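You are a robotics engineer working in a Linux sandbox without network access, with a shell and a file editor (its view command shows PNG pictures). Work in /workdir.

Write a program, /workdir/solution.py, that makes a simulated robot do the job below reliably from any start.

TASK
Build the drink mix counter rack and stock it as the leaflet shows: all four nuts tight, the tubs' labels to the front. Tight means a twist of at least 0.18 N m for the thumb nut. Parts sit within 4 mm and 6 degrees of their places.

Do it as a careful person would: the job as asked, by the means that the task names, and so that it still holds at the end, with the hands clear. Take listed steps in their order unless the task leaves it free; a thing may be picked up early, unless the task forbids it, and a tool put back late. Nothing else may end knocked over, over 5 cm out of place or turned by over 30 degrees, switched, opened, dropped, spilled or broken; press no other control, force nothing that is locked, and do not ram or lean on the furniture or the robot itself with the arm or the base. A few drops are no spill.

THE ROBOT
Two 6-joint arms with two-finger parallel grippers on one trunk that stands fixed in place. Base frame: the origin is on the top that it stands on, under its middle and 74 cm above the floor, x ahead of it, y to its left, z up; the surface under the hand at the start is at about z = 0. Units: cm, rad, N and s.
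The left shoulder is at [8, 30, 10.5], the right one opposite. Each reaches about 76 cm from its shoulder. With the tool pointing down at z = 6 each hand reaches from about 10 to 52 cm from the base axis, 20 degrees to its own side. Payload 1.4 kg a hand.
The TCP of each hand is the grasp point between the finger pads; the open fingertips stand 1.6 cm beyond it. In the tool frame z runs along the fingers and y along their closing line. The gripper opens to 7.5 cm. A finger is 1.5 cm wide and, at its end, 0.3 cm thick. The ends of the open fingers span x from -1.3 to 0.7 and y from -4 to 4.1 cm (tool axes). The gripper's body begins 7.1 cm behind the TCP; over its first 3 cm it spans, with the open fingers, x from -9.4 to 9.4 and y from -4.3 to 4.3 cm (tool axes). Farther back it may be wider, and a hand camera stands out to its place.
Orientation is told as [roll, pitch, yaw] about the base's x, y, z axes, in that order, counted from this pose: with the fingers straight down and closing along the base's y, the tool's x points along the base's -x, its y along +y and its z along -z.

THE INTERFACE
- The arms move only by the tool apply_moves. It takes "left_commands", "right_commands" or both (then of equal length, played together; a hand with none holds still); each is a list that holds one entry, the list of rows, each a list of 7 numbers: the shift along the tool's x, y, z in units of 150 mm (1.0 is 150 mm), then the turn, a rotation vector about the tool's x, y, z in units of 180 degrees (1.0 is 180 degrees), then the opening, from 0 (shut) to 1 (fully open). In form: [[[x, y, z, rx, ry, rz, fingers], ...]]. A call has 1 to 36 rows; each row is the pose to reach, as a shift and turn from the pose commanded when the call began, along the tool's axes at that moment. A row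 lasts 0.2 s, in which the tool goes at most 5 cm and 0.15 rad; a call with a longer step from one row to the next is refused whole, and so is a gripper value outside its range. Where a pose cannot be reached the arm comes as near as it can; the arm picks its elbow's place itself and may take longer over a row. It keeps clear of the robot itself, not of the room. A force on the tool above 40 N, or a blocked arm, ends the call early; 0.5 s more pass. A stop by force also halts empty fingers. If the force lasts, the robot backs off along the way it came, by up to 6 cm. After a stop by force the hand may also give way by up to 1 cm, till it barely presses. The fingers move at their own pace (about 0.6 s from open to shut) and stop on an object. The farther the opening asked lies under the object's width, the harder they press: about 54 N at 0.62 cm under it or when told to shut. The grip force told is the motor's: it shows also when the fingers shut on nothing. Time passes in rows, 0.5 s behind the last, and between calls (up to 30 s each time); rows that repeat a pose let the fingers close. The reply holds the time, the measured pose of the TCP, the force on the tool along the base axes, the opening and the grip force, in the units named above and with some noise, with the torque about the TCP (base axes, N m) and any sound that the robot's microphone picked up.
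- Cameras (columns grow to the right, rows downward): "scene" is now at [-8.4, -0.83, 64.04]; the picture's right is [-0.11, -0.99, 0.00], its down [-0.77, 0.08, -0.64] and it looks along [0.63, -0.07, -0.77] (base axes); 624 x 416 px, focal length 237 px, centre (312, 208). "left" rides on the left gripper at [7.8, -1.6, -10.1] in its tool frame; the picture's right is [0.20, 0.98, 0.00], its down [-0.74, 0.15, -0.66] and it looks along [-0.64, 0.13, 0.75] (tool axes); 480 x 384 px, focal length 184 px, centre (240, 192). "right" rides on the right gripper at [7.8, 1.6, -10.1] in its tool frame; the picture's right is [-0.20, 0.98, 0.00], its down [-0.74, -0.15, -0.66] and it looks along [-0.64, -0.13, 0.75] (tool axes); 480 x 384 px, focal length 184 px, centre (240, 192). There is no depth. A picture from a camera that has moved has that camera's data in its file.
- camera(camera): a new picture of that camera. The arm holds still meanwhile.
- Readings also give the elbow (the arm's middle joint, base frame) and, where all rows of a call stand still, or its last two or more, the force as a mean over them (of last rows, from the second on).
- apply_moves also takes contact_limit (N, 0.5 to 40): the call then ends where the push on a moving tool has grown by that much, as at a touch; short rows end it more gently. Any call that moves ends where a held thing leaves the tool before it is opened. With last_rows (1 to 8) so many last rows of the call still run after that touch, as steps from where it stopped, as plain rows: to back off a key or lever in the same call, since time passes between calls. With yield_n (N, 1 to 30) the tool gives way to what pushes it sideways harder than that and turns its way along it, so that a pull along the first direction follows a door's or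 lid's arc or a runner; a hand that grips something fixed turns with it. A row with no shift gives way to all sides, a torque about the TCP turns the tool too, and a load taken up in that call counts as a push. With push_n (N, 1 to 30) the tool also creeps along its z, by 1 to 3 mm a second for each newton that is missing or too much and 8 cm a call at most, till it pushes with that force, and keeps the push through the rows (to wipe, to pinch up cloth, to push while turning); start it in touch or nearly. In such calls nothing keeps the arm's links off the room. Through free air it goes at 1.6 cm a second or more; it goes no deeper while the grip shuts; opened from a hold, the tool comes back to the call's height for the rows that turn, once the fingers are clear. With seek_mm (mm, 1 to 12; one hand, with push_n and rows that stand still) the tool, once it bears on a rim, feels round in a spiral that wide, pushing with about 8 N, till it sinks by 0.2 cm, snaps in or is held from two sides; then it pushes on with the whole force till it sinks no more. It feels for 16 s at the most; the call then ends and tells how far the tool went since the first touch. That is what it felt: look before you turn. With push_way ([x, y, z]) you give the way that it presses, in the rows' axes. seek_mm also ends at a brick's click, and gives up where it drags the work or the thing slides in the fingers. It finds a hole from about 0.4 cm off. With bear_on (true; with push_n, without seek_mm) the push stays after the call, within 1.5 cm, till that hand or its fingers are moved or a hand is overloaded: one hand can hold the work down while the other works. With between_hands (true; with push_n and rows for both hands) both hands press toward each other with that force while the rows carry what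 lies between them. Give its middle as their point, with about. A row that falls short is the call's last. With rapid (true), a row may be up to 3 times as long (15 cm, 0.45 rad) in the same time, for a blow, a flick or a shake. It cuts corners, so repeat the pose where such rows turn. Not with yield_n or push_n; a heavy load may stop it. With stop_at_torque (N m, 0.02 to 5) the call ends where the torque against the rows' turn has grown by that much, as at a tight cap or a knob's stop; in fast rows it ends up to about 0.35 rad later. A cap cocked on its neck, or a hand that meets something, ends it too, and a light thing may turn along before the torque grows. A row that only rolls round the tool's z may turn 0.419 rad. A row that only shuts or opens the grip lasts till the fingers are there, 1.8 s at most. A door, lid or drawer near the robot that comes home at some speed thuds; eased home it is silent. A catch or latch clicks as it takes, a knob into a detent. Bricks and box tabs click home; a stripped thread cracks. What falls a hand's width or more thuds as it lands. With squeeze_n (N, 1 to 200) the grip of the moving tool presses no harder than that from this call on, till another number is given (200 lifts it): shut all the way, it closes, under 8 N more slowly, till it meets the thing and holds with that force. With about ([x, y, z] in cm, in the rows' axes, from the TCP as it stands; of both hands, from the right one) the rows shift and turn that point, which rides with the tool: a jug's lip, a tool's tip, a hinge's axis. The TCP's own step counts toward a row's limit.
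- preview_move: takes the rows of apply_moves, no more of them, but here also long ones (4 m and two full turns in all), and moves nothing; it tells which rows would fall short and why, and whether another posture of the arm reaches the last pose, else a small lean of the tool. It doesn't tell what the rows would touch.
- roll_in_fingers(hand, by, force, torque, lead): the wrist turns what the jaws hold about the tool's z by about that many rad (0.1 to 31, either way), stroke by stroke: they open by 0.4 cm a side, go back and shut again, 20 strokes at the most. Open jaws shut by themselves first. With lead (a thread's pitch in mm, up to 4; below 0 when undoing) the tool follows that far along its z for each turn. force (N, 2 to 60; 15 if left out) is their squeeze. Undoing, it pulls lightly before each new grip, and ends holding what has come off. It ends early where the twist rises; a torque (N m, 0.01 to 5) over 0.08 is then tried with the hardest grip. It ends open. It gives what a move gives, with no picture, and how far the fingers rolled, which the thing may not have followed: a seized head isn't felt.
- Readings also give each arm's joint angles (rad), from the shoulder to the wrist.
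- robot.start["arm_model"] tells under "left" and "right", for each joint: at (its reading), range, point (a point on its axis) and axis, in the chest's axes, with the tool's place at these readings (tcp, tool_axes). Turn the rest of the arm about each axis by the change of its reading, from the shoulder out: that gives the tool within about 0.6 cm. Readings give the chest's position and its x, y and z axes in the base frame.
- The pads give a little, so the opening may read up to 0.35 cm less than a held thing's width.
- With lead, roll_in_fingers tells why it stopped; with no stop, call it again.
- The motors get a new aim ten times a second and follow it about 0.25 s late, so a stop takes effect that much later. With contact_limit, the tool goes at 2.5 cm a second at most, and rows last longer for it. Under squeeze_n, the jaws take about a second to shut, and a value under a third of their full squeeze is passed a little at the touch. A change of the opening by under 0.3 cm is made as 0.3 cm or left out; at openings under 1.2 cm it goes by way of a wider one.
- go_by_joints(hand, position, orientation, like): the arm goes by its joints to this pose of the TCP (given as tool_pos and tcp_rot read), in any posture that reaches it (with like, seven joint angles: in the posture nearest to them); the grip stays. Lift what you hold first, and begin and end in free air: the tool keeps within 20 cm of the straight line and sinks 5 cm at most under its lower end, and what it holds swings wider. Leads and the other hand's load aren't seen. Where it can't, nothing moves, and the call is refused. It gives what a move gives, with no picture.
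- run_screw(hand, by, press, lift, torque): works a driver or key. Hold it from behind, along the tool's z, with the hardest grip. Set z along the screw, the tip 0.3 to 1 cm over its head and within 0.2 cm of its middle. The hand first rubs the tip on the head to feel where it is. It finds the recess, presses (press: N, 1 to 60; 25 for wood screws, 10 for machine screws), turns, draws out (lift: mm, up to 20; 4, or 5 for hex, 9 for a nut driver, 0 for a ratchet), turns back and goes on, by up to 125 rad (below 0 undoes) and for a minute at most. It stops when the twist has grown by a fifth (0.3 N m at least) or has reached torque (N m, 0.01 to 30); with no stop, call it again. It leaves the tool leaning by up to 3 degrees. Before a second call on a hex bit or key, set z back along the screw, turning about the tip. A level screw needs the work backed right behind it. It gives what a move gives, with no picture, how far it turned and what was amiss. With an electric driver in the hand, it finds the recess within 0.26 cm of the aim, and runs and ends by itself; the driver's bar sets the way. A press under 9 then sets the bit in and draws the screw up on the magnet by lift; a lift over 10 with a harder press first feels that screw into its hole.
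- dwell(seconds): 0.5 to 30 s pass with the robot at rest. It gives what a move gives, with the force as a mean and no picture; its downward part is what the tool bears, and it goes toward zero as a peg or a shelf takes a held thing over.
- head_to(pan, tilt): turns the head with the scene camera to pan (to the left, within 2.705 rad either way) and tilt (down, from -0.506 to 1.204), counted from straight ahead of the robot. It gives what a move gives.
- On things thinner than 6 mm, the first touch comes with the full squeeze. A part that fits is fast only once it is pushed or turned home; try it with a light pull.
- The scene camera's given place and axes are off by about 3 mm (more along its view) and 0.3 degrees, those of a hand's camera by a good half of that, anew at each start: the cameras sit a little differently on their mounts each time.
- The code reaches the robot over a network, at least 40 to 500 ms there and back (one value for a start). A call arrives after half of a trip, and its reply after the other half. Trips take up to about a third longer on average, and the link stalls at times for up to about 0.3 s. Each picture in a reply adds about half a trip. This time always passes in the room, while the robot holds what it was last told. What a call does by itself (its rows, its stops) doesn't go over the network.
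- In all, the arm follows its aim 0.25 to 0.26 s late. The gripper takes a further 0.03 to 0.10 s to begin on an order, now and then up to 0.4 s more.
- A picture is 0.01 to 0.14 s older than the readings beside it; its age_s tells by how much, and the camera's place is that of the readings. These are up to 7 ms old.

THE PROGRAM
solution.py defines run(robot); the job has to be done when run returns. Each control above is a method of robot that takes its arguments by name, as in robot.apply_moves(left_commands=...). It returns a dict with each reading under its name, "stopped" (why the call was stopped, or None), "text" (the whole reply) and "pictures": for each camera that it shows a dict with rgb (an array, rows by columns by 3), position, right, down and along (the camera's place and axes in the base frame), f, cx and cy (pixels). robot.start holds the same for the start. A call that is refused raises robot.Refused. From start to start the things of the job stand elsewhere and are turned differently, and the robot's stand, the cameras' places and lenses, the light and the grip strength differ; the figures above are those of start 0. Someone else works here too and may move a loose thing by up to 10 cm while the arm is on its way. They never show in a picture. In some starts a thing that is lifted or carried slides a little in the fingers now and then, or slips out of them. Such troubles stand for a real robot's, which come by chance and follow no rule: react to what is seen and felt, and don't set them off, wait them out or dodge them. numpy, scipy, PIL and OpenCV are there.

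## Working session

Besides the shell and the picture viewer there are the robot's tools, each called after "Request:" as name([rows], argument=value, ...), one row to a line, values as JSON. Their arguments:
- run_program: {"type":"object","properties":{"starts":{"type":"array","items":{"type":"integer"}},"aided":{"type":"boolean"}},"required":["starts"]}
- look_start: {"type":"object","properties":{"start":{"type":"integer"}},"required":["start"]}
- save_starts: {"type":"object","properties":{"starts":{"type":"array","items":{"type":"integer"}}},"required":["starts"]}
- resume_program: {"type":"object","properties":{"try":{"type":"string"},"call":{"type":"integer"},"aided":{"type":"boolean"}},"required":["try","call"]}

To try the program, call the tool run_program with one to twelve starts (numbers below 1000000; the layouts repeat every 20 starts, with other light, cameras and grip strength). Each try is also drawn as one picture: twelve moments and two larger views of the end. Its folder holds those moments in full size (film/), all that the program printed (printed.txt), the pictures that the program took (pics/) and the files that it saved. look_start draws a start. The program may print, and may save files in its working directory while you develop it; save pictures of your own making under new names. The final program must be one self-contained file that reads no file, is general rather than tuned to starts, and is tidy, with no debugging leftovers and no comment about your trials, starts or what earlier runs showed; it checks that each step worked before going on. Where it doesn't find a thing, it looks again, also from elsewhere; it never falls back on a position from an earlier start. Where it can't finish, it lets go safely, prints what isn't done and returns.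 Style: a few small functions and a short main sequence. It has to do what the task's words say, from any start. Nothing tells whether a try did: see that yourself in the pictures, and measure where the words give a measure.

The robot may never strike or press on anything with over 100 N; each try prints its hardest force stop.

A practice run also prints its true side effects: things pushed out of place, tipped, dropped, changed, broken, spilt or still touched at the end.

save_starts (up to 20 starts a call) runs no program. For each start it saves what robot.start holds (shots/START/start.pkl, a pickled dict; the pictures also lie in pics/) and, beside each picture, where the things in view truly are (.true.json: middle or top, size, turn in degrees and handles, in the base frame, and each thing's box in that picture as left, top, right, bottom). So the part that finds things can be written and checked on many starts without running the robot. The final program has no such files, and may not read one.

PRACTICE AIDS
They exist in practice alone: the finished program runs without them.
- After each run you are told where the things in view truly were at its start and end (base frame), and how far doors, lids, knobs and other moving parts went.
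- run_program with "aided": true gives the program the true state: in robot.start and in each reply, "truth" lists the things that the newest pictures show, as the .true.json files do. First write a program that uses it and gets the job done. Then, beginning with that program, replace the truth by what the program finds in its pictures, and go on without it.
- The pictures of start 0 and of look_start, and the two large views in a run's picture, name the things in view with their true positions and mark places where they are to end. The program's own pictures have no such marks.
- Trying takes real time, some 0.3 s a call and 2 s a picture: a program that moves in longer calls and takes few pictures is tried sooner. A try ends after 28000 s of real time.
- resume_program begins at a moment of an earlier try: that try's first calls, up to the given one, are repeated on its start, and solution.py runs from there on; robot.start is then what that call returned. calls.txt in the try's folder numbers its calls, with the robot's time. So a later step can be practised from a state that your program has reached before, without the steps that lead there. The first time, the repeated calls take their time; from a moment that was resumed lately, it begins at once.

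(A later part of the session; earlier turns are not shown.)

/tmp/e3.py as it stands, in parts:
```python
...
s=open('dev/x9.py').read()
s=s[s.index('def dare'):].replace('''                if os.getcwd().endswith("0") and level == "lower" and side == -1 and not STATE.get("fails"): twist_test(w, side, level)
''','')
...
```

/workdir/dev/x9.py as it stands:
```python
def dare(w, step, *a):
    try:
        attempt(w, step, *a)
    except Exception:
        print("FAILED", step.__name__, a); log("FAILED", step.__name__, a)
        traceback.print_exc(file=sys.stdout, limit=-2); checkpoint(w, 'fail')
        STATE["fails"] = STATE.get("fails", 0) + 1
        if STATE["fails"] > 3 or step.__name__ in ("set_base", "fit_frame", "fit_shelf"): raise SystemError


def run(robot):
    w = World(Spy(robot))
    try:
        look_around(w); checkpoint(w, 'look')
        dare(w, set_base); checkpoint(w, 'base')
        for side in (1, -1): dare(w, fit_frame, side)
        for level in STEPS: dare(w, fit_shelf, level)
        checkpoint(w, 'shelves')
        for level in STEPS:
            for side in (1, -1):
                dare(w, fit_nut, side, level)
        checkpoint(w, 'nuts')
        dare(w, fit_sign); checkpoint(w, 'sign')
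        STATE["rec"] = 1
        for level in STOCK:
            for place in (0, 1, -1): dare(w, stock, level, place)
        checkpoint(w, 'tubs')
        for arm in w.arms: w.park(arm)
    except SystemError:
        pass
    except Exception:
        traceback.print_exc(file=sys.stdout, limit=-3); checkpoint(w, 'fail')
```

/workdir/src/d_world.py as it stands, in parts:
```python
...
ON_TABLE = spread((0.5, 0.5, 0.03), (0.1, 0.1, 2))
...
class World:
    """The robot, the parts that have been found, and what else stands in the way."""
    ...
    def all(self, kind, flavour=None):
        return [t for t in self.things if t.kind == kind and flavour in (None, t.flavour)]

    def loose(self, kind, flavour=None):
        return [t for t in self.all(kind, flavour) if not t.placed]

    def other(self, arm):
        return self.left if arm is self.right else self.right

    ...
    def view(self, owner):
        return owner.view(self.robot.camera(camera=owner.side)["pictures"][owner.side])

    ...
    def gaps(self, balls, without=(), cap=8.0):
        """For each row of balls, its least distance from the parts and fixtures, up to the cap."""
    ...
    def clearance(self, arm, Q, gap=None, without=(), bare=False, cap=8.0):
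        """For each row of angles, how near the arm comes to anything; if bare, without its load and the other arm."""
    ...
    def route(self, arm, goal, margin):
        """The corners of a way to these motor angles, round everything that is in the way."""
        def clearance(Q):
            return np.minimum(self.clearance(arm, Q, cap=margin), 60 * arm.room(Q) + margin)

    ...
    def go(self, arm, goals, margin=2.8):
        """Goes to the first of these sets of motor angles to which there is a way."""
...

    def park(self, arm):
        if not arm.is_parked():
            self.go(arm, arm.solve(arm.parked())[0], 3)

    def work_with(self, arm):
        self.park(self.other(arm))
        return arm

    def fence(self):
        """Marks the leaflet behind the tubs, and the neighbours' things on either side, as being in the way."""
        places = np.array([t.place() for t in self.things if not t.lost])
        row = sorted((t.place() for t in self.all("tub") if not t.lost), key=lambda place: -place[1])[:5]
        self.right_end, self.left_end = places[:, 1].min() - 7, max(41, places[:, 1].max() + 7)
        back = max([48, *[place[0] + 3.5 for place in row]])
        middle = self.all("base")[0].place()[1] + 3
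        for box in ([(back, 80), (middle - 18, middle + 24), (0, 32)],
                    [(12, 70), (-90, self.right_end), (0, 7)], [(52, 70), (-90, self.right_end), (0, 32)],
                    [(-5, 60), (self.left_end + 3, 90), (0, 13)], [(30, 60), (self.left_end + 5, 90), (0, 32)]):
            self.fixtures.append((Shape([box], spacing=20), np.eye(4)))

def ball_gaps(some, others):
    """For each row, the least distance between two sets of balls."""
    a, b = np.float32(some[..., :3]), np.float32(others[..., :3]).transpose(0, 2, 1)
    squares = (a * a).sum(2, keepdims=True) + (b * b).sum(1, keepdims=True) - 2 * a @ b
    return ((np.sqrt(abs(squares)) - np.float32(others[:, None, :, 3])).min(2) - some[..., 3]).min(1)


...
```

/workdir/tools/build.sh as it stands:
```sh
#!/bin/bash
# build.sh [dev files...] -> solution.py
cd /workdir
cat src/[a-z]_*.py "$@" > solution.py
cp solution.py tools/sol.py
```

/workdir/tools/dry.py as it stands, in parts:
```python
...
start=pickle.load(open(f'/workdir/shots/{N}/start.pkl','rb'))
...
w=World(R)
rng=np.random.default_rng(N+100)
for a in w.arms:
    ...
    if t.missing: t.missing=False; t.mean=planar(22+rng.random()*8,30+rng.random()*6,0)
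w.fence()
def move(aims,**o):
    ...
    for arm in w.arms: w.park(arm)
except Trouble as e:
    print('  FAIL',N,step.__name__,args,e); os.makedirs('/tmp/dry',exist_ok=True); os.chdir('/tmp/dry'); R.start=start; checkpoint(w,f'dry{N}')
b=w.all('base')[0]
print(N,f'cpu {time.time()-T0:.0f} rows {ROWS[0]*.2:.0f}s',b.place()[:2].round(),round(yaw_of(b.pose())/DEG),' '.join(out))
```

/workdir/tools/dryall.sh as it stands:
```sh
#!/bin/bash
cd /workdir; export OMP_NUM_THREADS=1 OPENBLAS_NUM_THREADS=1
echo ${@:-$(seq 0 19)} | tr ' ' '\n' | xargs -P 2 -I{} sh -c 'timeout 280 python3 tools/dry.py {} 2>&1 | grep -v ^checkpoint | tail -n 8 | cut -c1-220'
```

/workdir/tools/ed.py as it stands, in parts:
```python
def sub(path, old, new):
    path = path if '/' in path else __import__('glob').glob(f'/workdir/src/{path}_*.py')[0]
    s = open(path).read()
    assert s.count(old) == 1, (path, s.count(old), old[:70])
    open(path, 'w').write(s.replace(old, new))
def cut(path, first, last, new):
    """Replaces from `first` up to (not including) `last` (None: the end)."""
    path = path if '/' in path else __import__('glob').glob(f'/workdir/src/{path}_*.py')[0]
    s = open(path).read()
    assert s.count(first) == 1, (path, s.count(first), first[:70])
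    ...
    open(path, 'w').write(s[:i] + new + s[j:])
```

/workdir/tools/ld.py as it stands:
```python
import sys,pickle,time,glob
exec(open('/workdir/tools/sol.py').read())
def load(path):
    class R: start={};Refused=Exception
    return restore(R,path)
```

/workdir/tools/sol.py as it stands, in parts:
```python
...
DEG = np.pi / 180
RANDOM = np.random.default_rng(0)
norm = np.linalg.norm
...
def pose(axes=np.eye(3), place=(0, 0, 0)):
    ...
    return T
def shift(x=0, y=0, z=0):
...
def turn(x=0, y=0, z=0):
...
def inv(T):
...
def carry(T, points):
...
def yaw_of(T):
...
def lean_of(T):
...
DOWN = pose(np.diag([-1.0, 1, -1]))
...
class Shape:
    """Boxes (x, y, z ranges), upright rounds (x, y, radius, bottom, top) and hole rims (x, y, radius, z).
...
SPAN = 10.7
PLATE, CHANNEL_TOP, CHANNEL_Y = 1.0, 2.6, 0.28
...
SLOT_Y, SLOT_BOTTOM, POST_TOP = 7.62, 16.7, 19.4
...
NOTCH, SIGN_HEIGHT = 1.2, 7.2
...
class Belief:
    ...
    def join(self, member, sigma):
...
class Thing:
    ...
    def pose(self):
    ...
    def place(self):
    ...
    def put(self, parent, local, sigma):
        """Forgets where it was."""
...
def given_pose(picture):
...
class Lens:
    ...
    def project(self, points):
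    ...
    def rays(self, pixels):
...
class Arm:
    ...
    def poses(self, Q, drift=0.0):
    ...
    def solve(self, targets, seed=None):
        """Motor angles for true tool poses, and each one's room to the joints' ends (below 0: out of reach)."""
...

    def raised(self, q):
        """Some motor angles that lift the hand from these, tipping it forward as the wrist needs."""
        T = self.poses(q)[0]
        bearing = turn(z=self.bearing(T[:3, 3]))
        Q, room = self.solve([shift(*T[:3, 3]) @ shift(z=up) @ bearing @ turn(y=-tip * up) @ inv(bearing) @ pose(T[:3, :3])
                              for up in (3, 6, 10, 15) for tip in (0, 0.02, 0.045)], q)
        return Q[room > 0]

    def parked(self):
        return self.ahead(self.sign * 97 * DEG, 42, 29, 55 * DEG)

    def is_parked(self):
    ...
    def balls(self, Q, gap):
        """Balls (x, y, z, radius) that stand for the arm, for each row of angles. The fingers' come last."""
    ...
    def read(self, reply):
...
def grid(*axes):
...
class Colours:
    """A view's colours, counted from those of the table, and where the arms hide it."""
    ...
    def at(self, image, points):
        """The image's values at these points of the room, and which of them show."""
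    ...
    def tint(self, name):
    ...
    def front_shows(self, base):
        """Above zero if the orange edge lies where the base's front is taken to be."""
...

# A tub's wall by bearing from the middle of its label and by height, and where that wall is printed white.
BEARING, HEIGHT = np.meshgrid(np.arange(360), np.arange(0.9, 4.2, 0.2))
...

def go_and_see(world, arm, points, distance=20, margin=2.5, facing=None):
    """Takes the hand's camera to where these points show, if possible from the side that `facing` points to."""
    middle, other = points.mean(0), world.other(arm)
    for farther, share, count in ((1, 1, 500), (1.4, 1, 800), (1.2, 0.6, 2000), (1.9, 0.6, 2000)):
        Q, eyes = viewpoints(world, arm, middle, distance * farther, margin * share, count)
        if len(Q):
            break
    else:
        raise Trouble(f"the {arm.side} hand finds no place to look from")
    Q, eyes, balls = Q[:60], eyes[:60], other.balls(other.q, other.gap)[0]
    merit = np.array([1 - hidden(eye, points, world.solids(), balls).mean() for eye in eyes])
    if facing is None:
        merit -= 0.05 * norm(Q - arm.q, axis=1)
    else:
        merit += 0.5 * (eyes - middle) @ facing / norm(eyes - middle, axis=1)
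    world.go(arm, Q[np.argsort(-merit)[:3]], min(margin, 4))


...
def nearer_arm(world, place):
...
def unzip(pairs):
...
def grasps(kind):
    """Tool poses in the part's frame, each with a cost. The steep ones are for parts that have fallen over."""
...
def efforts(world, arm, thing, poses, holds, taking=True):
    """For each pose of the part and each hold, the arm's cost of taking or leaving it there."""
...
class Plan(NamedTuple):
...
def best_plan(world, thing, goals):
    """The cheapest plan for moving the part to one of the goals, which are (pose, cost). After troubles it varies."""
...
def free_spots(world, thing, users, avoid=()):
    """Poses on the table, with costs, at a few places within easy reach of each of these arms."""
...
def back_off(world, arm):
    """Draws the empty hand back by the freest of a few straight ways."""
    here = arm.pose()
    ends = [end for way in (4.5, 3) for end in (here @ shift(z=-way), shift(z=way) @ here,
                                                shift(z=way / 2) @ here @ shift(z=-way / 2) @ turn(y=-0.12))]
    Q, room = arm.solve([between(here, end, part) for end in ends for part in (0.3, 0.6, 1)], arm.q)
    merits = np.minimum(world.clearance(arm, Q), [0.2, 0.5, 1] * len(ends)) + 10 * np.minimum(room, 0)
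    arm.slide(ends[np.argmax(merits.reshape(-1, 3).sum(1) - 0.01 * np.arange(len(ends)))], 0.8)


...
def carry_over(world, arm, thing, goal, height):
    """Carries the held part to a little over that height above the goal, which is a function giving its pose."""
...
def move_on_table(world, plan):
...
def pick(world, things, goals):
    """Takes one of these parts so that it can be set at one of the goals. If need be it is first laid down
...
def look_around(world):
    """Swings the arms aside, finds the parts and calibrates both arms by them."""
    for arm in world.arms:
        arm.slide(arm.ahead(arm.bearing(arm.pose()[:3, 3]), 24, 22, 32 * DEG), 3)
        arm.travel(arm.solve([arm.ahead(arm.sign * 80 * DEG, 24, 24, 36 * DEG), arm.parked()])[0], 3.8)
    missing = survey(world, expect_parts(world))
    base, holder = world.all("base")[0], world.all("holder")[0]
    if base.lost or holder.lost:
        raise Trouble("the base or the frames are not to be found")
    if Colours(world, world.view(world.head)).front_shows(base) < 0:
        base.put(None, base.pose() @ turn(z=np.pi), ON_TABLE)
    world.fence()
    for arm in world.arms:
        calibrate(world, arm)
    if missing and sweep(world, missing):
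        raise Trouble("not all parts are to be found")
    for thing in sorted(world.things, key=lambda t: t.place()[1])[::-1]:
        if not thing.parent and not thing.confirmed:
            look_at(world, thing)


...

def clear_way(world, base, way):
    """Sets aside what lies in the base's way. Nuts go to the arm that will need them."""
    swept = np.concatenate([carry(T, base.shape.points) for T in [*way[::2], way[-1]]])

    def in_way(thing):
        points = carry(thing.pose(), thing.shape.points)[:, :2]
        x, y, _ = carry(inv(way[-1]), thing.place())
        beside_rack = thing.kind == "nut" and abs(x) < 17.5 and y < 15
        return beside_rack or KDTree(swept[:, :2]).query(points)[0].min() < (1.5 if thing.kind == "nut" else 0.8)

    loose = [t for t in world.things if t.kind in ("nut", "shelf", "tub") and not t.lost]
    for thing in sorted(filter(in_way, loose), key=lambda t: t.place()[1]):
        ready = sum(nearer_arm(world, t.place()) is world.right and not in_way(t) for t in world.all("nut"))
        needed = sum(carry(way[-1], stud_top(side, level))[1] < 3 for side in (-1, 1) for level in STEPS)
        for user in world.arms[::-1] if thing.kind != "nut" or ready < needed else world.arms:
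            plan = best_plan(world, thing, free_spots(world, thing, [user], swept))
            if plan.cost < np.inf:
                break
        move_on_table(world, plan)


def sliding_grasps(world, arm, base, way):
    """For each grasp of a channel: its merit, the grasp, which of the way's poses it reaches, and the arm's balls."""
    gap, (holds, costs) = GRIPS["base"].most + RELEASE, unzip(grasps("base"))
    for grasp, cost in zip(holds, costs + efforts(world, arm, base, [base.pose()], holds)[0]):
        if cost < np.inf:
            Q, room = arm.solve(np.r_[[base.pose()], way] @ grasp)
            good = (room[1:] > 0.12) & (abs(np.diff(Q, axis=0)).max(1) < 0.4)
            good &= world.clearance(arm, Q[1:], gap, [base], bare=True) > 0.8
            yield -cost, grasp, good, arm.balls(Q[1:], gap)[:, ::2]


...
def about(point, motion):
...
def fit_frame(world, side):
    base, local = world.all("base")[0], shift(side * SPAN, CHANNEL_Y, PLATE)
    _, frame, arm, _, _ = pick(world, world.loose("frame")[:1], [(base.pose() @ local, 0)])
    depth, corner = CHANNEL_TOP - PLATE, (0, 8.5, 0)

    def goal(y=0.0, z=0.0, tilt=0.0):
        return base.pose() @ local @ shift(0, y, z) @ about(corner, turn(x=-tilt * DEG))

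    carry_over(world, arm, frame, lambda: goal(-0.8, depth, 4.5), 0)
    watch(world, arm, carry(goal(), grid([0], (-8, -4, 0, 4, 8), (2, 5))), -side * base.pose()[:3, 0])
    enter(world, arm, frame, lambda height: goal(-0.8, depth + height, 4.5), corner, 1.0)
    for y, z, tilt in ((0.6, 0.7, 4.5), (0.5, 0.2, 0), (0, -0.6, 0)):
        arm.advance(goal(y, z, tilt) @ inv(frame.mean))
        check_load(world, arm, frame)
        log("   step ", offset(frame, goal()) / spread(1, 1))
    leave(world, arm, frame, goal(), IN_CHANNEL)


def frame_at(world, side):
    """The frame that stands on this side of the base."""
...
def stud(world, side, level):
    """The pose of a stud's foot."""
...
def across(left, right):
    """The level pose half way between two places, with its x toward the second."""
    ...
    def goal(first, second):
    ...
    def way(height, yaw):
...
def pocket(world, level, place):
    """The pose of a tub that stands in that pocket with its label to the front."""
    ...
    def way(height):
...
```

```bash
cd /workdir && cat > /tmp/e5.py <<'EOF'
exec(open('/workdir/tools/ed.py').read())
cut('c','    def raised(self, q):','    def parked','''    def lifted(self, T, up, tip):
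        """The tool pose raised by `up` and tipped away from the shoulder, which gives the wrist more room."""
        bearing = turn(z=self.bearing(T[:3, 3]))
        return shift(*T[:3, 3] + [0, 0, up]) @ bearing @ turn(y=-tip) @ inv(bearing) @ pose(T[:3, :3])

    def raised(self, q):
        """Some motor angles that lift the hand from these."""
        T = self.poses(q)[0]
        Q, room = self.solve([self.lifted(T, up, tip * up) for up in (3, 6, 10, 15) for tip in (0, 0.02, 0.045)], q)
        return Q[room > 0]

''')
sub('f','''    ends = [end for way in (4.5, 3) for end in (here @ shift(z=-way), shift(z=way) @ here,
                                                shift(z=way / 2) @ here @ shift(z=-way / 2) @ turn(y=-0.12))]
''','''    ends = [end for way in (4.5, 3, 1.5) for end in (here @ shift(z=-way), shift(z=way) @ here,
                                                     arm.lifted(here @ shift(z=-way / 2), way / 2, 0.035 * way))]
''')
sub('f','+ 10 * np.minimum(room, 0)','+ 100 * np.minimum(room, 0)')
sub('f','- 0.01 * np.arange(len(ends))','- 0.02 * np.arange(len(ends))')
cut('g','def clear_way(','def sliding_grasps','''def clear_way(world, base, way):
    """Sets aside what lies in the base's way, and nuts that the rack would shut in. Nuts go to the arm that needs them."""
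    swept = np.concatenate([carry(T, base.shape.points) for T in [*way[::2], way[-1]]])
    around = carry(way[-1], grid(range(-15, 16), range(-30, 13), [0]))
    kept_free = {"shelf": swept, "tub": swept, "nut": np.r_[swept, around]}

    def in_way(thing):
        distances = KDTree(kept_free[thing.kind][:, :2]).query(carry(thing.pose(), thing.shape.points)[:, :2])[0]
        return distances.min() < (1.4 if thing.kind == "nut" else 0.8)

    for thing in sorted(filter(in_way, [t for t in world.things if t.kind in kept_free]), key=lambda t: t.place()[1]):
        ready = sum(nearer_arm(world, t.place()) is world.right and not in_way(t) for t in world.all("nut"))
        for user in world.arms[::-1] if thing.kind != "nut" or ready < 2 else world.arms:
            plan = best_plan(world, thing, free_spots(world, thing, [user], kept_free[thing.kind]))
            if plan.cost < np.inf:
                break
        move_on_table(world, plan)


''')
sub('tools/dry.py',"rng=np.random.default_rng(N+100)","SEED=int(os.environ.get('SEED',0)); rng=np.random.default_rng(N+100+1000*SEED); RANDOM=np.random.default_rng(SEED)")
sub('tools/dry.py',"except Trouble as e:\n","except Trouble as e:\n    for x in dict.fromkeys(EV):\n        if x.startswith('TROUBLE'): print('  ',x)\n")
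EOF
python3 /tmp/e5.py; tools/build.sh dev/dev.py dev/x9.py; SEED=1 tools/dryall.sh
```

```text
   TROUBLE fit_nut neither hand can take a nut to its place
  FAIL 1 fit_nut [-1, 'upper'] neither hand can take a nut to its place
1 cpu 20 rows 388s [18.  1.] -89 semmD 70 9.0 3.0 fr fr sh sh nu:30 nu:40 nu:60
0 cpu 25 rows 849s [19. -2.] -89 semmmmD 60 9.0 3.6 fr fr sh sh nu:85 nu:40 nu:55 nu:60 si st st stm st st stm
2 cpu 28 rows 841s [18.  1.] -88 semmmmDD 70 9.0 3.0 fr fr sh sh nu:90 nu:90 nu:55 nu:60 si st st stm st st stm
missing ['lemon tub']
3 cpu 25 rows 859s [20. -1.] -90 semmmmD 60 7.0 3.1 fr fr sh sh nu:80 nu:95 nu:50 nu:55 si st st st st st stm
4 cpu 24 rows 786s [20. -6.] -100 semmmD 60 10.0 2.7 fr fr sh sh nu:95 nu:105 nu:45 nu:50 si st st st st st st
5 cpu 29 rows 890s [17. -7.] -100 semmmDD 60 8.0 1.8 fr fr sh sh nu:40 nu:60 nu:35 nu:55 si st st stm st st stm
6 cpu 20 rows 731s [21.  3.] -90 semmD 60 8.0 4.7 fr fr sh sh nu:95 nu:80 nu:55 nu:50 si st st st st st st
7 cpu 33 rows 859s [20. -1.] -90 semmmD 60 8.0 3.2 fr fr sh sh nu:85 nu:95 nu:55 nu:55 si st stm stm stm stm st
   TROUBLE stock neither hand can take a orange tub to its place
  FAIL 8 stock ['lower', -1] neither hand can take a orange tub to its place
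8 cpu 31 rows 775s [23. -7.] -101 semmmD 60 7.0 2.4 fr fr sh sh nu:85 nu:100 nu:50 nu:45 si st st stm st st
9 cpu 20 rows 793s [19. -1.] -91 semmmD 60 9.0 3.3 fr fr sh sh nu:85 nu:95 nu:55 nu:55 si st st st st st st
   TROUBLE fit_frame the left hand cannot reach there
  FAIL 11 fit_frame [1] the left hand cannot reach there
11 cpu 4 rows 134s [21. -6.] -100 semmmD 60 8.0 3.1
10 cpu 27 rows 863s [21.  1.] -90 semDD 60 9.0 6.0 fr fr sh sh nu:85 nu:85 nu:55 nu:50 si st stm stm st st st
12 cpu 23 rows 776s [21. -3.] -91 semmD 60 8.0 4.7 fr fr sh sh nu:75 nu:95 nu:50 nu:55 si st st stm st st st
13 cpu 19 rows 821s [21.  3.] -91 semmmDD 60 7.0 5.1 fr fr sh sh nu:85 nu:75 nu:55 nu:45 si st st st st st st
missing ['lemon tub']
   TROUBLE fit_shelf the left arm finds no free way
  FAIL 14 fit_shelf ['upper'] the left arm finds no free way
14 cpu 18 rows 273s [18.  3.] -90 semmmmD 60 9.0 3.0 fr fr sh
15 cpu 25 rows 856s [18. -3.] -91 semmmmD 60 6.0 3.1 fr fr sh sh nu:85 nu:85 nu:55 nu:60 si st st stm st st stm
16 cpu 23 rows 774s [21. -3.] -90 semmD 60 7.0 3.7 fr fr sh sh nu:80 nu:95 nu:50 nu:55 si st st stm st st st
17 cpu 25 rows 852s [18.  0.] -92 semmmmD 70 9.0 2.9 fr fr sh sh nu:90 nu:85 nu:60 nu:55 si st st stm st st stm
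18 cpu 25 rows 823s [20. -3.] -93 semmDD 60 7.0 4.7 fr fr sh sh nu:85 nu:100 nu:55 nu:55 si st st stm st st st
19 cpu 24 rows 789s [21. -2.] -90 semmDD 60 9.0 6.0 fr fr sh sh nu:80 nu:95 nu:50 nu:55 si st st stm st st st
```

```bash
cd /workdir && cat > tools/t34.py <<'EOF'
exec(open('/workdir/tools/ld.py').read())
def diag(w,things,goal):
    h,c=unzip(grasps(things[0].kind))
    print('goal',goal[:3,3],[int(np.isfinite(efforts(w,a,things[0],[goal],h,False)).sum()) for a in w.arms])
    for t in things: print(t,t.place(),[int(np.isfinite(efforts(w,a,t,[t.pose()],h)).sum()) for a in w.arms])
    print([(str(t),t.place()[:2].round().tolist()) for t in w.things if not t.parent],w.right_end,w.left_end,[s.low[0].round() for s,T in w.fixtures[3:4]])
w=load('/tmp/dry/state_dry1.pkl'); diag(w,w.loose('nut'),stud(w,-1,'upper')@shift(z=.9))
w=load('/tmp/dry/state_dry8.pkl'); diag(w,w.loose('tub','orange'),pocket(w,'lower',-1))
w=load('/tmp/dry/state_dry11.pkl'); f=w.loose('frame')[0]; a=f.parent; print(a, lean_of(inv(f.mean)@DOWN)/DEG)
g=w.all('base')[0].pose()@shift(SPAN,CHANNEL_Y,PLATE)
for z in (0,1.6,2,3,4.1): print(z,w.left.solve(g@shift(0,-.8,z)@about((0,8.5,0),turn(x=-4.5*DEG))@inv(f.mean))[1]/DEG,w.left.solve(g@shift(0,0,z)@inv(f.mean))[1]/DEG)
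w=load('/tmp/dry/state_dry14.pkl'); print([(str(t),t.place().round(),getattr(t.parent,'side',None)) for t in w.all('shelf')],[(a.pose()[:3,3].round(),w.clearance(a,a.q)) for a in w.arms])
EOF
python3 tools/t34.py; SEED=1 python3 tools/dry.py 14 v | grep -A12 "fit_shelf upper" | cut -c1-150 | head -16
```

```text
goal [20.31 12.11 12.1 ] [87, 23]
nut [11.8 22.2  0. ] [0, 0]
[('base', [18.0, 1.0]), ('holder', [41.0, 16.0]), ('lemon tub', [49.0, -4.0]), ('orange tub', [48.0, 4.0]), ('lemon tub', [49.0, -12.0]), ('orange tub', [49.0, -20.0]), ('lemon tub', [58.0, -32.0]), ('orange tub', [50.0, -28.0]), ('nut', [12.0, 22.0])] -47.3 41 [array([ 54., -23.,   0.])]
goal [19.76 -1.1   5.  ] [44, 37]
orange tub [45.4  1.3  0. ] [0, 0]
[('base', [23.0, -7.0]), ('holder', [37.0, 14.0]), ('orange tub', [45.0, 1.0])] -49.9 41 [array([ 49., -29.,   0.])]
<soldev.Arm object at 0x7f6129b7df30> 35.00000041179197
0 [10.58] [16.77]
1.6 [1.58] [11.94]
2 [-1.56] [10.39]
3 [-57.3] [4.99]
4.1 [-57.3] [-3.56]
[('shelf', array([14.,  3.,  5.]), None), ('shelf', array([ 28., -48.,   0.]), None)] [(array([ 7., 14., 13.]), array([2.34])), (array([14., -0., 11.]), array([1.43]))]
10 fit_shelf upper
10    plan 0.91 ('right', 15)
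11 TROUBLE fit_shelf the left arm finds no free way
11 recover
11 fit_shelf upper
11    plan 1.06 ('right', 10)
13 TROUBLE fit_shelf the left arm finds no free way
13 recover
13 fit_shelf upper
13    plan 1.1 ('right', 10)
14 TROUBLE fit_shelf the left arm finds no free way
14 recover
14 fit_shelf upper
14    plan 1.08 ('right', 20)
15 TROUBLE fit_shelf the left arm finds no free way
15 recover
```

```bash
cd /workdir && cat > tools/t34.py <<'EOF'
exec(open('/workdir/tools/ld.py').read())
w=load('/tmp/dry/state_dry8.pkl'); t=w.loose('tub')[0]
h,c=unzip(grasps('tub'))
for a in w.arms:
    Q,room=a.solve(t.pose()@h); ok=np.flatnonzero(room>0.01)
    cl=w.clearance(a,Q[ok],5.45,[t],bare=True)
    for i in np.argsort(-cl)[:3]:
        b=a.balls(Q[ok[i]],5.45)[:,3:]
        print(a.side,len(ok),round(cl[i],2),round(room[ok[i]],2),round(lean_of(h[ok[i]]@DOWN)/DEG),[(str(o),round(w.gaps(b,[x for x in w.things if x is not o])[0],1)) for o in w.things if o.kind in('holder','sign')],w.gaps(b,w.things))
w=load('/tmp/dry/state_dry14.pkl'); a=w.left
print(a.q/DEG,a.room(a.q),lean_of(a.pose()@DOWN)/DEG)
goal=a.solve(a.parked())[0][0]
for m in (3,1.5): print(m,[w.route(a,goal,m) is not None for _ in range(3)])
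r=w.route(w.right,w.right.solve(w.right.parked())[0][0],3); print('right',r is not None)
w.right.q=r[-1]
for m in (3,1.5): print(m,[w.route(a,goal,m) is not None for _ in range(3)])
EOF
python3 tools/t34.py
```

```text
left 120 0.6 0.09 20 [('holder', np.float64(0.6)), ('sign', np.float64(0.6))] [0.6]
left 120 -0.3 0.82 60 [('holder', np.float64(-0.3)), ('sign', np.float64(0.4))] [0.38]
left 120 -0.3 1.03 50 [('holder', np.float64(-0.3)), ('sign', np.float64(-0.3))] [-0.3]
right 92 -0.3 0.25 50 [('holder', np.float64(-0.3)), ('sign', np.float64(-0.3))] [-0.3]
right 92 -0.5 0.26 20 [('holder', np.float64(-0.5)), ('sign', np.float64(-0.5))] [-0.5]
right 92 -0.51 0.32 40 [('holder', np.float64(0.9)), ('sign', np.float64(-0.5))] [0.89]
[134.07 -38.21 138.61  78.45 146.52 109.18] [0.13] 57.240746715923024
3 [False, False, False]
1.5 [False, True, False]
right True
3 [True, True, True]
1.5 [True, True, True]
```

```bash
cd /workdir && cat > tools/t35.py <<'EOF'
exec(open('/workdir/tools/ld.py').read())
import json
tiles=[]
for n in range(20):
    st=pickle.load(open(f'/workdir/shots/{n}/start.pkl','rb')); pic=st['pictures']['scene']; L=Lens(pic); M=inv(given_pose(pic))
    th=json.load(open(glob.glob(f'/workdir/shots/{n}/pics/*scene*.true.json')[0]))['things']
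    row=sorted([e['centre'] for e in th if 'tub' in e['name']],key=lambda c:-c[1])[:5]
    by=[e['centre'][1] for e in th if 'base' in e['name']][0]; back=max(c[0] for c in row)
    X,Y=np.meshgrid(back+16-np.arange(130)/5.,by+33-np.arange(300)/5.,indexing='ij')
    px=L.project(carry(M,np.dstack([X,Y,0*X])))
    im=cv2.remap(pic['rgb'][:,:,::-1].copy(),np.float32(px),None,cv2.INTER_CUBIC)
    for d,c in ((3.5,(0,0,255)),(7,(0,255,0))): im[int((16-d)*5),::4]=c
    cv2.putText(im,f'{n} {back:.0f}',(2,125),0,.45,(255,0,0),1); tiles.append(im)
cv2.imwrite('/tmp/m.png',np.vstack([np.hstack(tiles[i:i+4]) for i in range(0,20,4)]))
EOF
python3 tools/t35.py
```

```text
(no output)
```

View /tmp/m.png

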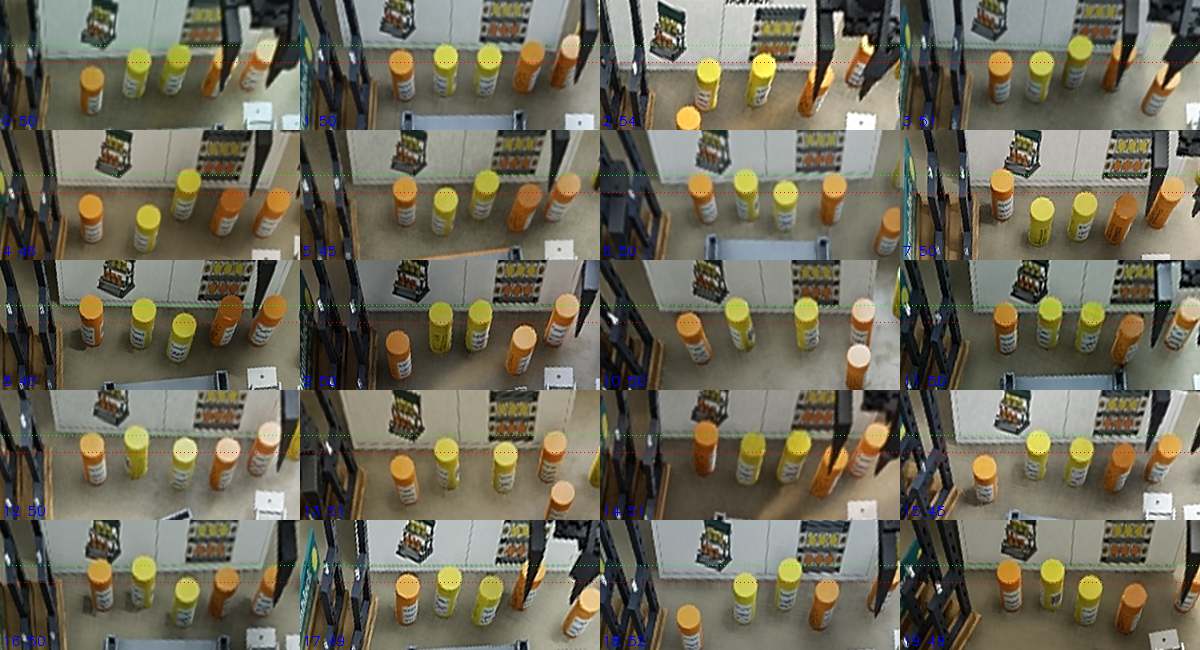

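```bash
cd /workdir && cat > tools/t36.py <<'EOF'
exec(open('/workdir/tools/ld.py').read())
import json
for n,pts in ((10,[(333,34),(522,50),(329,163),(487,187)]),(6,[(1090-749,62),(1267-749,74),(1089-749,181),(1241-749,194)])):
    pic=pickle.load(open(f'/workdir/shots/{n}/start.pkl','rb'))['pictures']['scene']; L=Lens(pic); C=given_pose(pic)
    r=L.rays(np.array(pts)/1.2)@C[:3,:3].T; e=C[:3,3]
    b=e+r[2:]*(-e[2]/r[2:,2:]); W=norm(b[0]-b[1])
    h=min(np.arange(5,50,.1),key=lambda h:abs(norm(np.subtract(*(e+r[:2]*((h-e[2])/r[:2,2:]))))-W))
    print(b,W,e+r[:2]*((h-e[2])/r[:2,2:]))
class R: pass
for n in range(20):
    R.start=st=pickle.load(open(f'/workdir/shots/{n}/start.pkl','rb')); w=World(R); col=Colours(w,w.head.view(st['pictures']['scene']))
    th=json.load(open(glob.glob(f'/workdir/shots/{n}/pics/*scene*.true.json')[0]))['things']
    row=sorted([e['centre'] for e in th if 'tub' in e['name']],key=lambda c:-c[1])[:5]
    by=[e['centre'][1] for e in th if 'base' in e['name']][0]; back=max(c[0] for c in row)
    xs=np.arange(42,68,.5)
    white=col.at(col.tint('white'),grid(xs,by+np.arange(-15,21),[0]))[0].reshape(len(xs),-1).mean(1)
    v=col.at(col.logs[...,1]+col.logs[...,2],grid(xs,by+np.arange(-15,21),[0]))[0].reshape(len(xs),-1)
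    step=np.median(v[3:]-v[:-3],axis=1)
    print(n,back,'step',xs[step.argmax()+1],round(step.max(),2),round(np.sort(step)[-6],2),end=' | ')
EOF
python3 tools/t36.py
```

```text
[[ 53.85  33.75   0.  ]
 [ 57.04 -10.98   0.  ]] 44.84004159050731 [[69.82 35.27 26.7 ]
 [74.68 -9.31 26.7 ]]
[[ 54.19  23.88   0.  ]
 [ 57.39 -20.64   0.  ]] 44.631429322780974 [[ 71.04  25.5   25.5 ]
 [ 73.45 -19.11  25.5 ]]
0 50.5 step 55.0 0.48 0.13 | 1 50.4 step 56.5 0.46 0.11 | 2 53.7 step 55.5 0.48 0.11 | 3 50.7 step 57.0 0.36 0.12 | 4 46.5 step 51.0 0.66 0.1 | 5 45.1 step 50.5 0.53 0.11 | 6 49.5 step 55.5 0.36 0.11 | 7 49.7 step 54.0 0.41 0.13 | 8 45.5 step 52.0 0.58 0.2 | 9 50.1 step 55.5 0.69 0.11 | 10 50.4 step 55.5 0.46 0.09 | 11 50.0 step 55.5 0.51 0.13 | 12 50.0 step 57.0 0.31 0.08 | 13 50.6 step 54.5 0.4 0.09 | 14 50.8 step 57.0 0.71 0.16 | 15 45.3 step 51.0 0.49 0.12 | 16 50.2 step 56.0 0.46 0.14 | 17 49.4 step 55.0 0.53 0.11 | 18 51.7 step 55.5 0.49 0.08 | 19 49.1 step 55.0 0.6 0.14 | 
```

```bash
cd /workdir && cat > /tmp/e6.py <<'EOF'
exec(open('/workdir/tools/ed.py').read())
cut('d','    def park(self, arm):','def ball_gaps','''    def park(self, arm):
        """Swings the arm aside; if the other one shuts it in, that one first."""
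        if not arm.is_parked():
            try:
                self.go(arm, arm.solve(arm.parked())[0], 3)
            except Trouble:
                for arm in (self.other(arm), arm):
                    self.go(arm, arm.solve(arm.parked())[0], 2)

    def work_with(self, arm):
        self.park(self.other(arm))
        return arm

    def block(self, box, T=np.eye(4)):
        self.fixtures.append((Shape([box], spacing=20), T))


''')
sub('e','''# A tub's wall by bearing''','''def fence(world, colours):
    """Marks the leaflet that leans behind the tubs, and the neighbours' things on either side, as being in the way."""
    places = np.array([t.place() for t in world.things if not t.lost])
    world.right_end, world.left_end = places[:, 1].min() - 7, max(41, places[:, 1].max() + 7)
    xs, middle = np.arange(44, 62, 0.5), world.all("base")[0].place()[1] + 3
    paleness = colours.at(colours.logs[..., 1:].sum(2), grid(xs, middle + np.arange(-18, 19), [0]))[0].reshape(len(xs), -1)
    foot = xs[np.median(paleness[3:] - paleness[:-3], axis=1).argmax()]
    world.block([(0, 15), (-24, 26), (0, 35)], shift(foot - 1, middle) @ turn(y=22 * DEG))
    world.block([(12, 70), (-90, world.right_end), (0, 7)])
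    world.block([(52, 70), (-90, world.right_end), (0, 32)])
    world.block([(-5, 60), (world.left_end + 3, 90), (0, 13)])
    world.block([(30, 60), (world.left_end + 5, 90), (0, 32)])


# A tub's wall by bearing''')
sub('g','''    if Colours(world, world.view(world.head)).front_shows(base) < 0:
        base.put(None, base.pose() @ turn(z=np.pi), ON_TABLE)
    world.fence()
''','''    colours = Colours(world, world.view(world.head))
    if colours.front_shows(base) < 0:
        base.put(None, base.pose() @ turn(z=np.pi), ON_TABLE)
    fence(world, colours)
''')
sub('tools/dry.py','w.fence()',"fence(w,Colours(w,w.head.view(start['pictures']['scene'])))")
sub('f','''    if facing is None:
        merit -= 0.05 * norm(Q - arm.q, axis=1)
    else:
        merit += 0.5 * (eyes - middle) @ facing / norm(eyes - middle, axis=1)
''','''    merit += np.minimum(arm.room(Q), 0.3) / 2 - 0.04 * norm(Q - arm.q, axis=1)
    merit += 0.5 * (eyes - middle) @ facing / norm(eyes - middle, axis=1)
''')
sub('f','margin=2.5, facing=None):','margin=2.5, facing=(0, 0, 0)):')
cut('g','    for thing in sorted(filter(in_way','def sliding_grasps','''    def awkward(thing):
        holds, costs = unzip(grasps(thing.kind))
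        return (costs + efforts(world, nearer_arm(world, thing.place()), thing, [thing.pose()], holds)[0]).min() > 1.5

    for thing in sorted((t for t in world.things if t.kind in kept_free), key=lambda t: t.place()[1]):
        if in_way(thing) or thing.kind == "nut" and awkward(thing):
            ready = sum(nearer_arm(world, t.place()) is world.right and not in_way(t) for t in world.all("nut"))
            for user in world.arms[::-1] if thing.kind != "nut" or ready < 2 else world.arms:
                plan = best_plan(world, thing, free_spots(world, thing, [user], kept_free[thing.kind]))
                if plan.cost < np.inf:
                    break
            if plan.cost < np.inf or in_way(thing):
                move_on_table(world, plan)


''')
sub('h','''    _, frame, arm, _, _ = pick(world, world.loose("frame")[:1], [(base.pose() @ local, 0)])
''','')
sub('h','''    carry_over(world, arm, frame,''','''    _, frame, arm, _, _ = pick(world, world.loose("frame")[:1], [(goal(-0.8, 0.5, 4.5), 0)])
    carry_over(world, arm, frame,''')
sub('tools/dryall.sh','| cut -c1-220','| grep -v "^missing" | cut -c1-220')
EOF
python3 /tmp/e6.py; tools/build.sh dev/dev.py dev/x9.py; SEED=1 tools/dryall.sh 1 8 11 14; SEED=2 tools/dryall.sh > /tmp/dry2.txt; grep -c cpu /tmp/dry2.txt; grep "TROUBLE\|FAIL\|Error\|!" /tmp/dry2.txt
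```

```text
8 cpu 21 rows 773s [23. -7.] -101 semmmD 60 7.0 2.4 fr fr sh sh nu:85 nu:100 nu:50 nu:45 si st st st st st st
1 cpu 27 rows 826s [18.  1.] -89 semmmD 70 9.0 3.0 fr fr sh sh nu:30 nu:40 nu:60 nu:60 si st st stm st stm stm
   TROUBLE fit_sign neither hand can take a sign to its place
  FAIL 14 fit_sign [] neither hand can take a sign to its place
14 cpu 14 rows 519s [18.  3.] -90 semmmmD 60 9.0 3.0 fr fr sh sh nu:55 nu:85 nu:60 nu:55
   TROUBLE fit_frame the right arm finds no free way
  FAIL 11 fit_frame [1] the right arm finds no free way
11 cpu 32 rows 144s [21. -6.] -100 semmmD 60 8.0 3.1
20
   TROUBLE fit_shelf neither hand can take a shelf to its place
  FAIL 10 fit_shelf ['upper'] neither hand can take a shelf to its place
   13 ['lower'] TROUBLE fit_shelf the left arm finds no free way
13 cpu 28 rows 919s [19.  5.] -90 semmmDD 60 7.0 2.8 fr fr sh!m!m!m sh nu:85 nu:80 nu:60 nu:50 si st st st st st st
   14 ['lower'] TROUBLE fit_shelf the left arm finds no free way
14 cpu 25 rows 857s [18.  2.] -90 semmmmD 60 10.0 3.0 fr fr sh!m sh nu:50 nu:85 nu:60 nu:55 si st st st st st stm
```

```bash
cd /workdir && export OMP_NUM_THREADS=1; cat > tools/t34.py <<'EOF'
exec(open('/workdir/tools/ld.py').read())
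def diag(w,things,goals):
    h,c=unzip(grasps(things[0].kind))
    f=lambda e:''.join('#' if x<np.inf else '.' for x in e)
    for goal in goals: print('goal',goal[:3,3],[f(efforts(w,a,things[0],[goal],h,False)[0]) for a in w.arms])
    for t in things: print(t,t.place(),round(yaw_of(t.pose())/DEG),[f(efforts(w,a,t,[t.pose()],h)[0]) for a in w.arms])
    print([(str(t),t.place()[:2].round().tolist()) for t in w.things if not t.parent],w.right_end,w.left_end)
if __name__=='__main__':
  w=load('/tmp/dry/state_dry10.pkl'); H=across(*[stud(w,s,'upper')[:3,3] for s in (-1,1)]); diag(w,w.loose('shelf'),[H,H@turn(z=np.pi)])
  print([(T[:2,3].round().tolist(),round(yaw_of(T)/DEG)) for T,c in free_spots(w,w.loose('shelf')[0],w.arms)][::2])
EOF
python3 tools/t34.py; SEED=1 python3 tools/dry.py 14 >/dev/null; python3 - <<'EOF'
__name__='x'
exec(open('/workdir/tools/t34.py').read())
w=load('/tmp/dry/state_dry14.pkl'); H=across(*[carry(frame_at(w, side).pose(), (0, SLOT_Y, POST_TOP - NOTCH)) for side in (-1, 1)]); diag(w,w.loose('sign'),[H,H@turn(z=np.pi)])
EOF
SEED=1 python3 tools/dry.py 11 v | grep -A9 "fit_frame 1" | cut -c1-150 | head -9;  SEED=2 python3 tools/dry.py 13 v | grep -A7 "fit_shelf lower" | cut -c1-150 | head -8
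```

```text
goal [23.78  1.18 11.2 ] ['########........', '........########']
goal [23.78  1.18 11.2 ] ['........########', '########........']
shelf [ 32.1 -15.8   0. ] -1 ['................', '................']
[('base', [21.0, 1.0]), ('holder', [41.0, 42.0]), ('shelf', [32.0, -16.0]), ('lemon tub', [50.0, 18.0]), ('orange tub', [48.0, 27.0]), ('lemon tub', [50.0, 5.0]), ('orange tub', [42.0, -4.0]), ('lemon tub', [57.0, -14.0]), ('orange tub', [50.0, -5.0]), ('nut', [17.0, 42.0]), ('nut', [22.0, 38.0]), ('nut', [27.0, 37.0]), ('nut', [26.0, 30.0])] -22.8 53.94939395745617
[([38.0, 15.0], 75), ([38.0, 15.0], 105), ([38.0, 15.0], 135), ([38.0, 15.0], -105), ([38.0, 15.0], -75), ([38.0, 15.0], -45), ([38.0, 15.0], -15), ([30.0, 21.0], 15), ([30.0, 21.0], 165), ([30.0, 21.0], -165), ([30.0, 21.0], -15), ([38.0, 7.0], -105), ([14.0, 49.0], 15), ([14.0, 49.0], 180), ([14.0, 49.0], -15), ([38.0, 23.0], -60), ([38.0, 15.0], 90), ([38.0, 15.0], 120), ([38.0, 15.0], 150), ([38.0, 15.0], -90), ([38.0, 15.0], -60), ([38.0, 15.0], -30), ([32.0, -17.0], 0), ([40.0, -17.0], 0), ([24.0, -17.0], 0), ([36.0, -9.0], 90), ([32.0, -17.0], 0), ([40.0, -17.0], 0)]
goal [25.94  2.89 19.2 ] ['...####...####...####.....................', '........................####...####...####']
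goal [25.94  2.89 19.2 ] ['........................####...####...####', '...####...####...####.....................']
sign [42.81 14.24  1.  ] -9 ['..........................................', '..........................................']
[('base', [18.0, 3.0]), ('holder', [42.0, 9.0]), ('lemon tub', [49.0, -14.0]), ('orange tub', [51.0, -6.0]), ('lemon tub', [49.0, -22.0]), ('orange tub', [46.0, -29.0]), ('lemon tub', [30.0, 31.0]), ('orange tub', [50.0, -36.0])] -54.5 41
4 fit_frame 1
4    plan 1.03 ('left', 40)
4 close_in left frame@[39.97 10.3   1.  ]
4 carry_over left frame@[39.97 10.3   3.5 ] 0
6 TROUBLE fit_frame the right arm finds no free way
6 recover
6 fit_frame 1
6    plan 1.09 ('left', 40)
6 carry_over left frame@[ 18.61 -16.9    4.47] 0
9 fit_shelf lower
9    plan 0.6 ('right', 0)
9 close_in right shelf@[ 27.2 -27.7   0. ]
10 carry_over right shelf@[ 27.2 -27.7   2.5] 0
11 TROUBLE fit_shelf the left arm finds no free way
11 recover
11 move_on_table shelf@[14.46  4.94  9.4 ] right
11 carry_over right shelf@[14.46  4.94  9.4 ]
```

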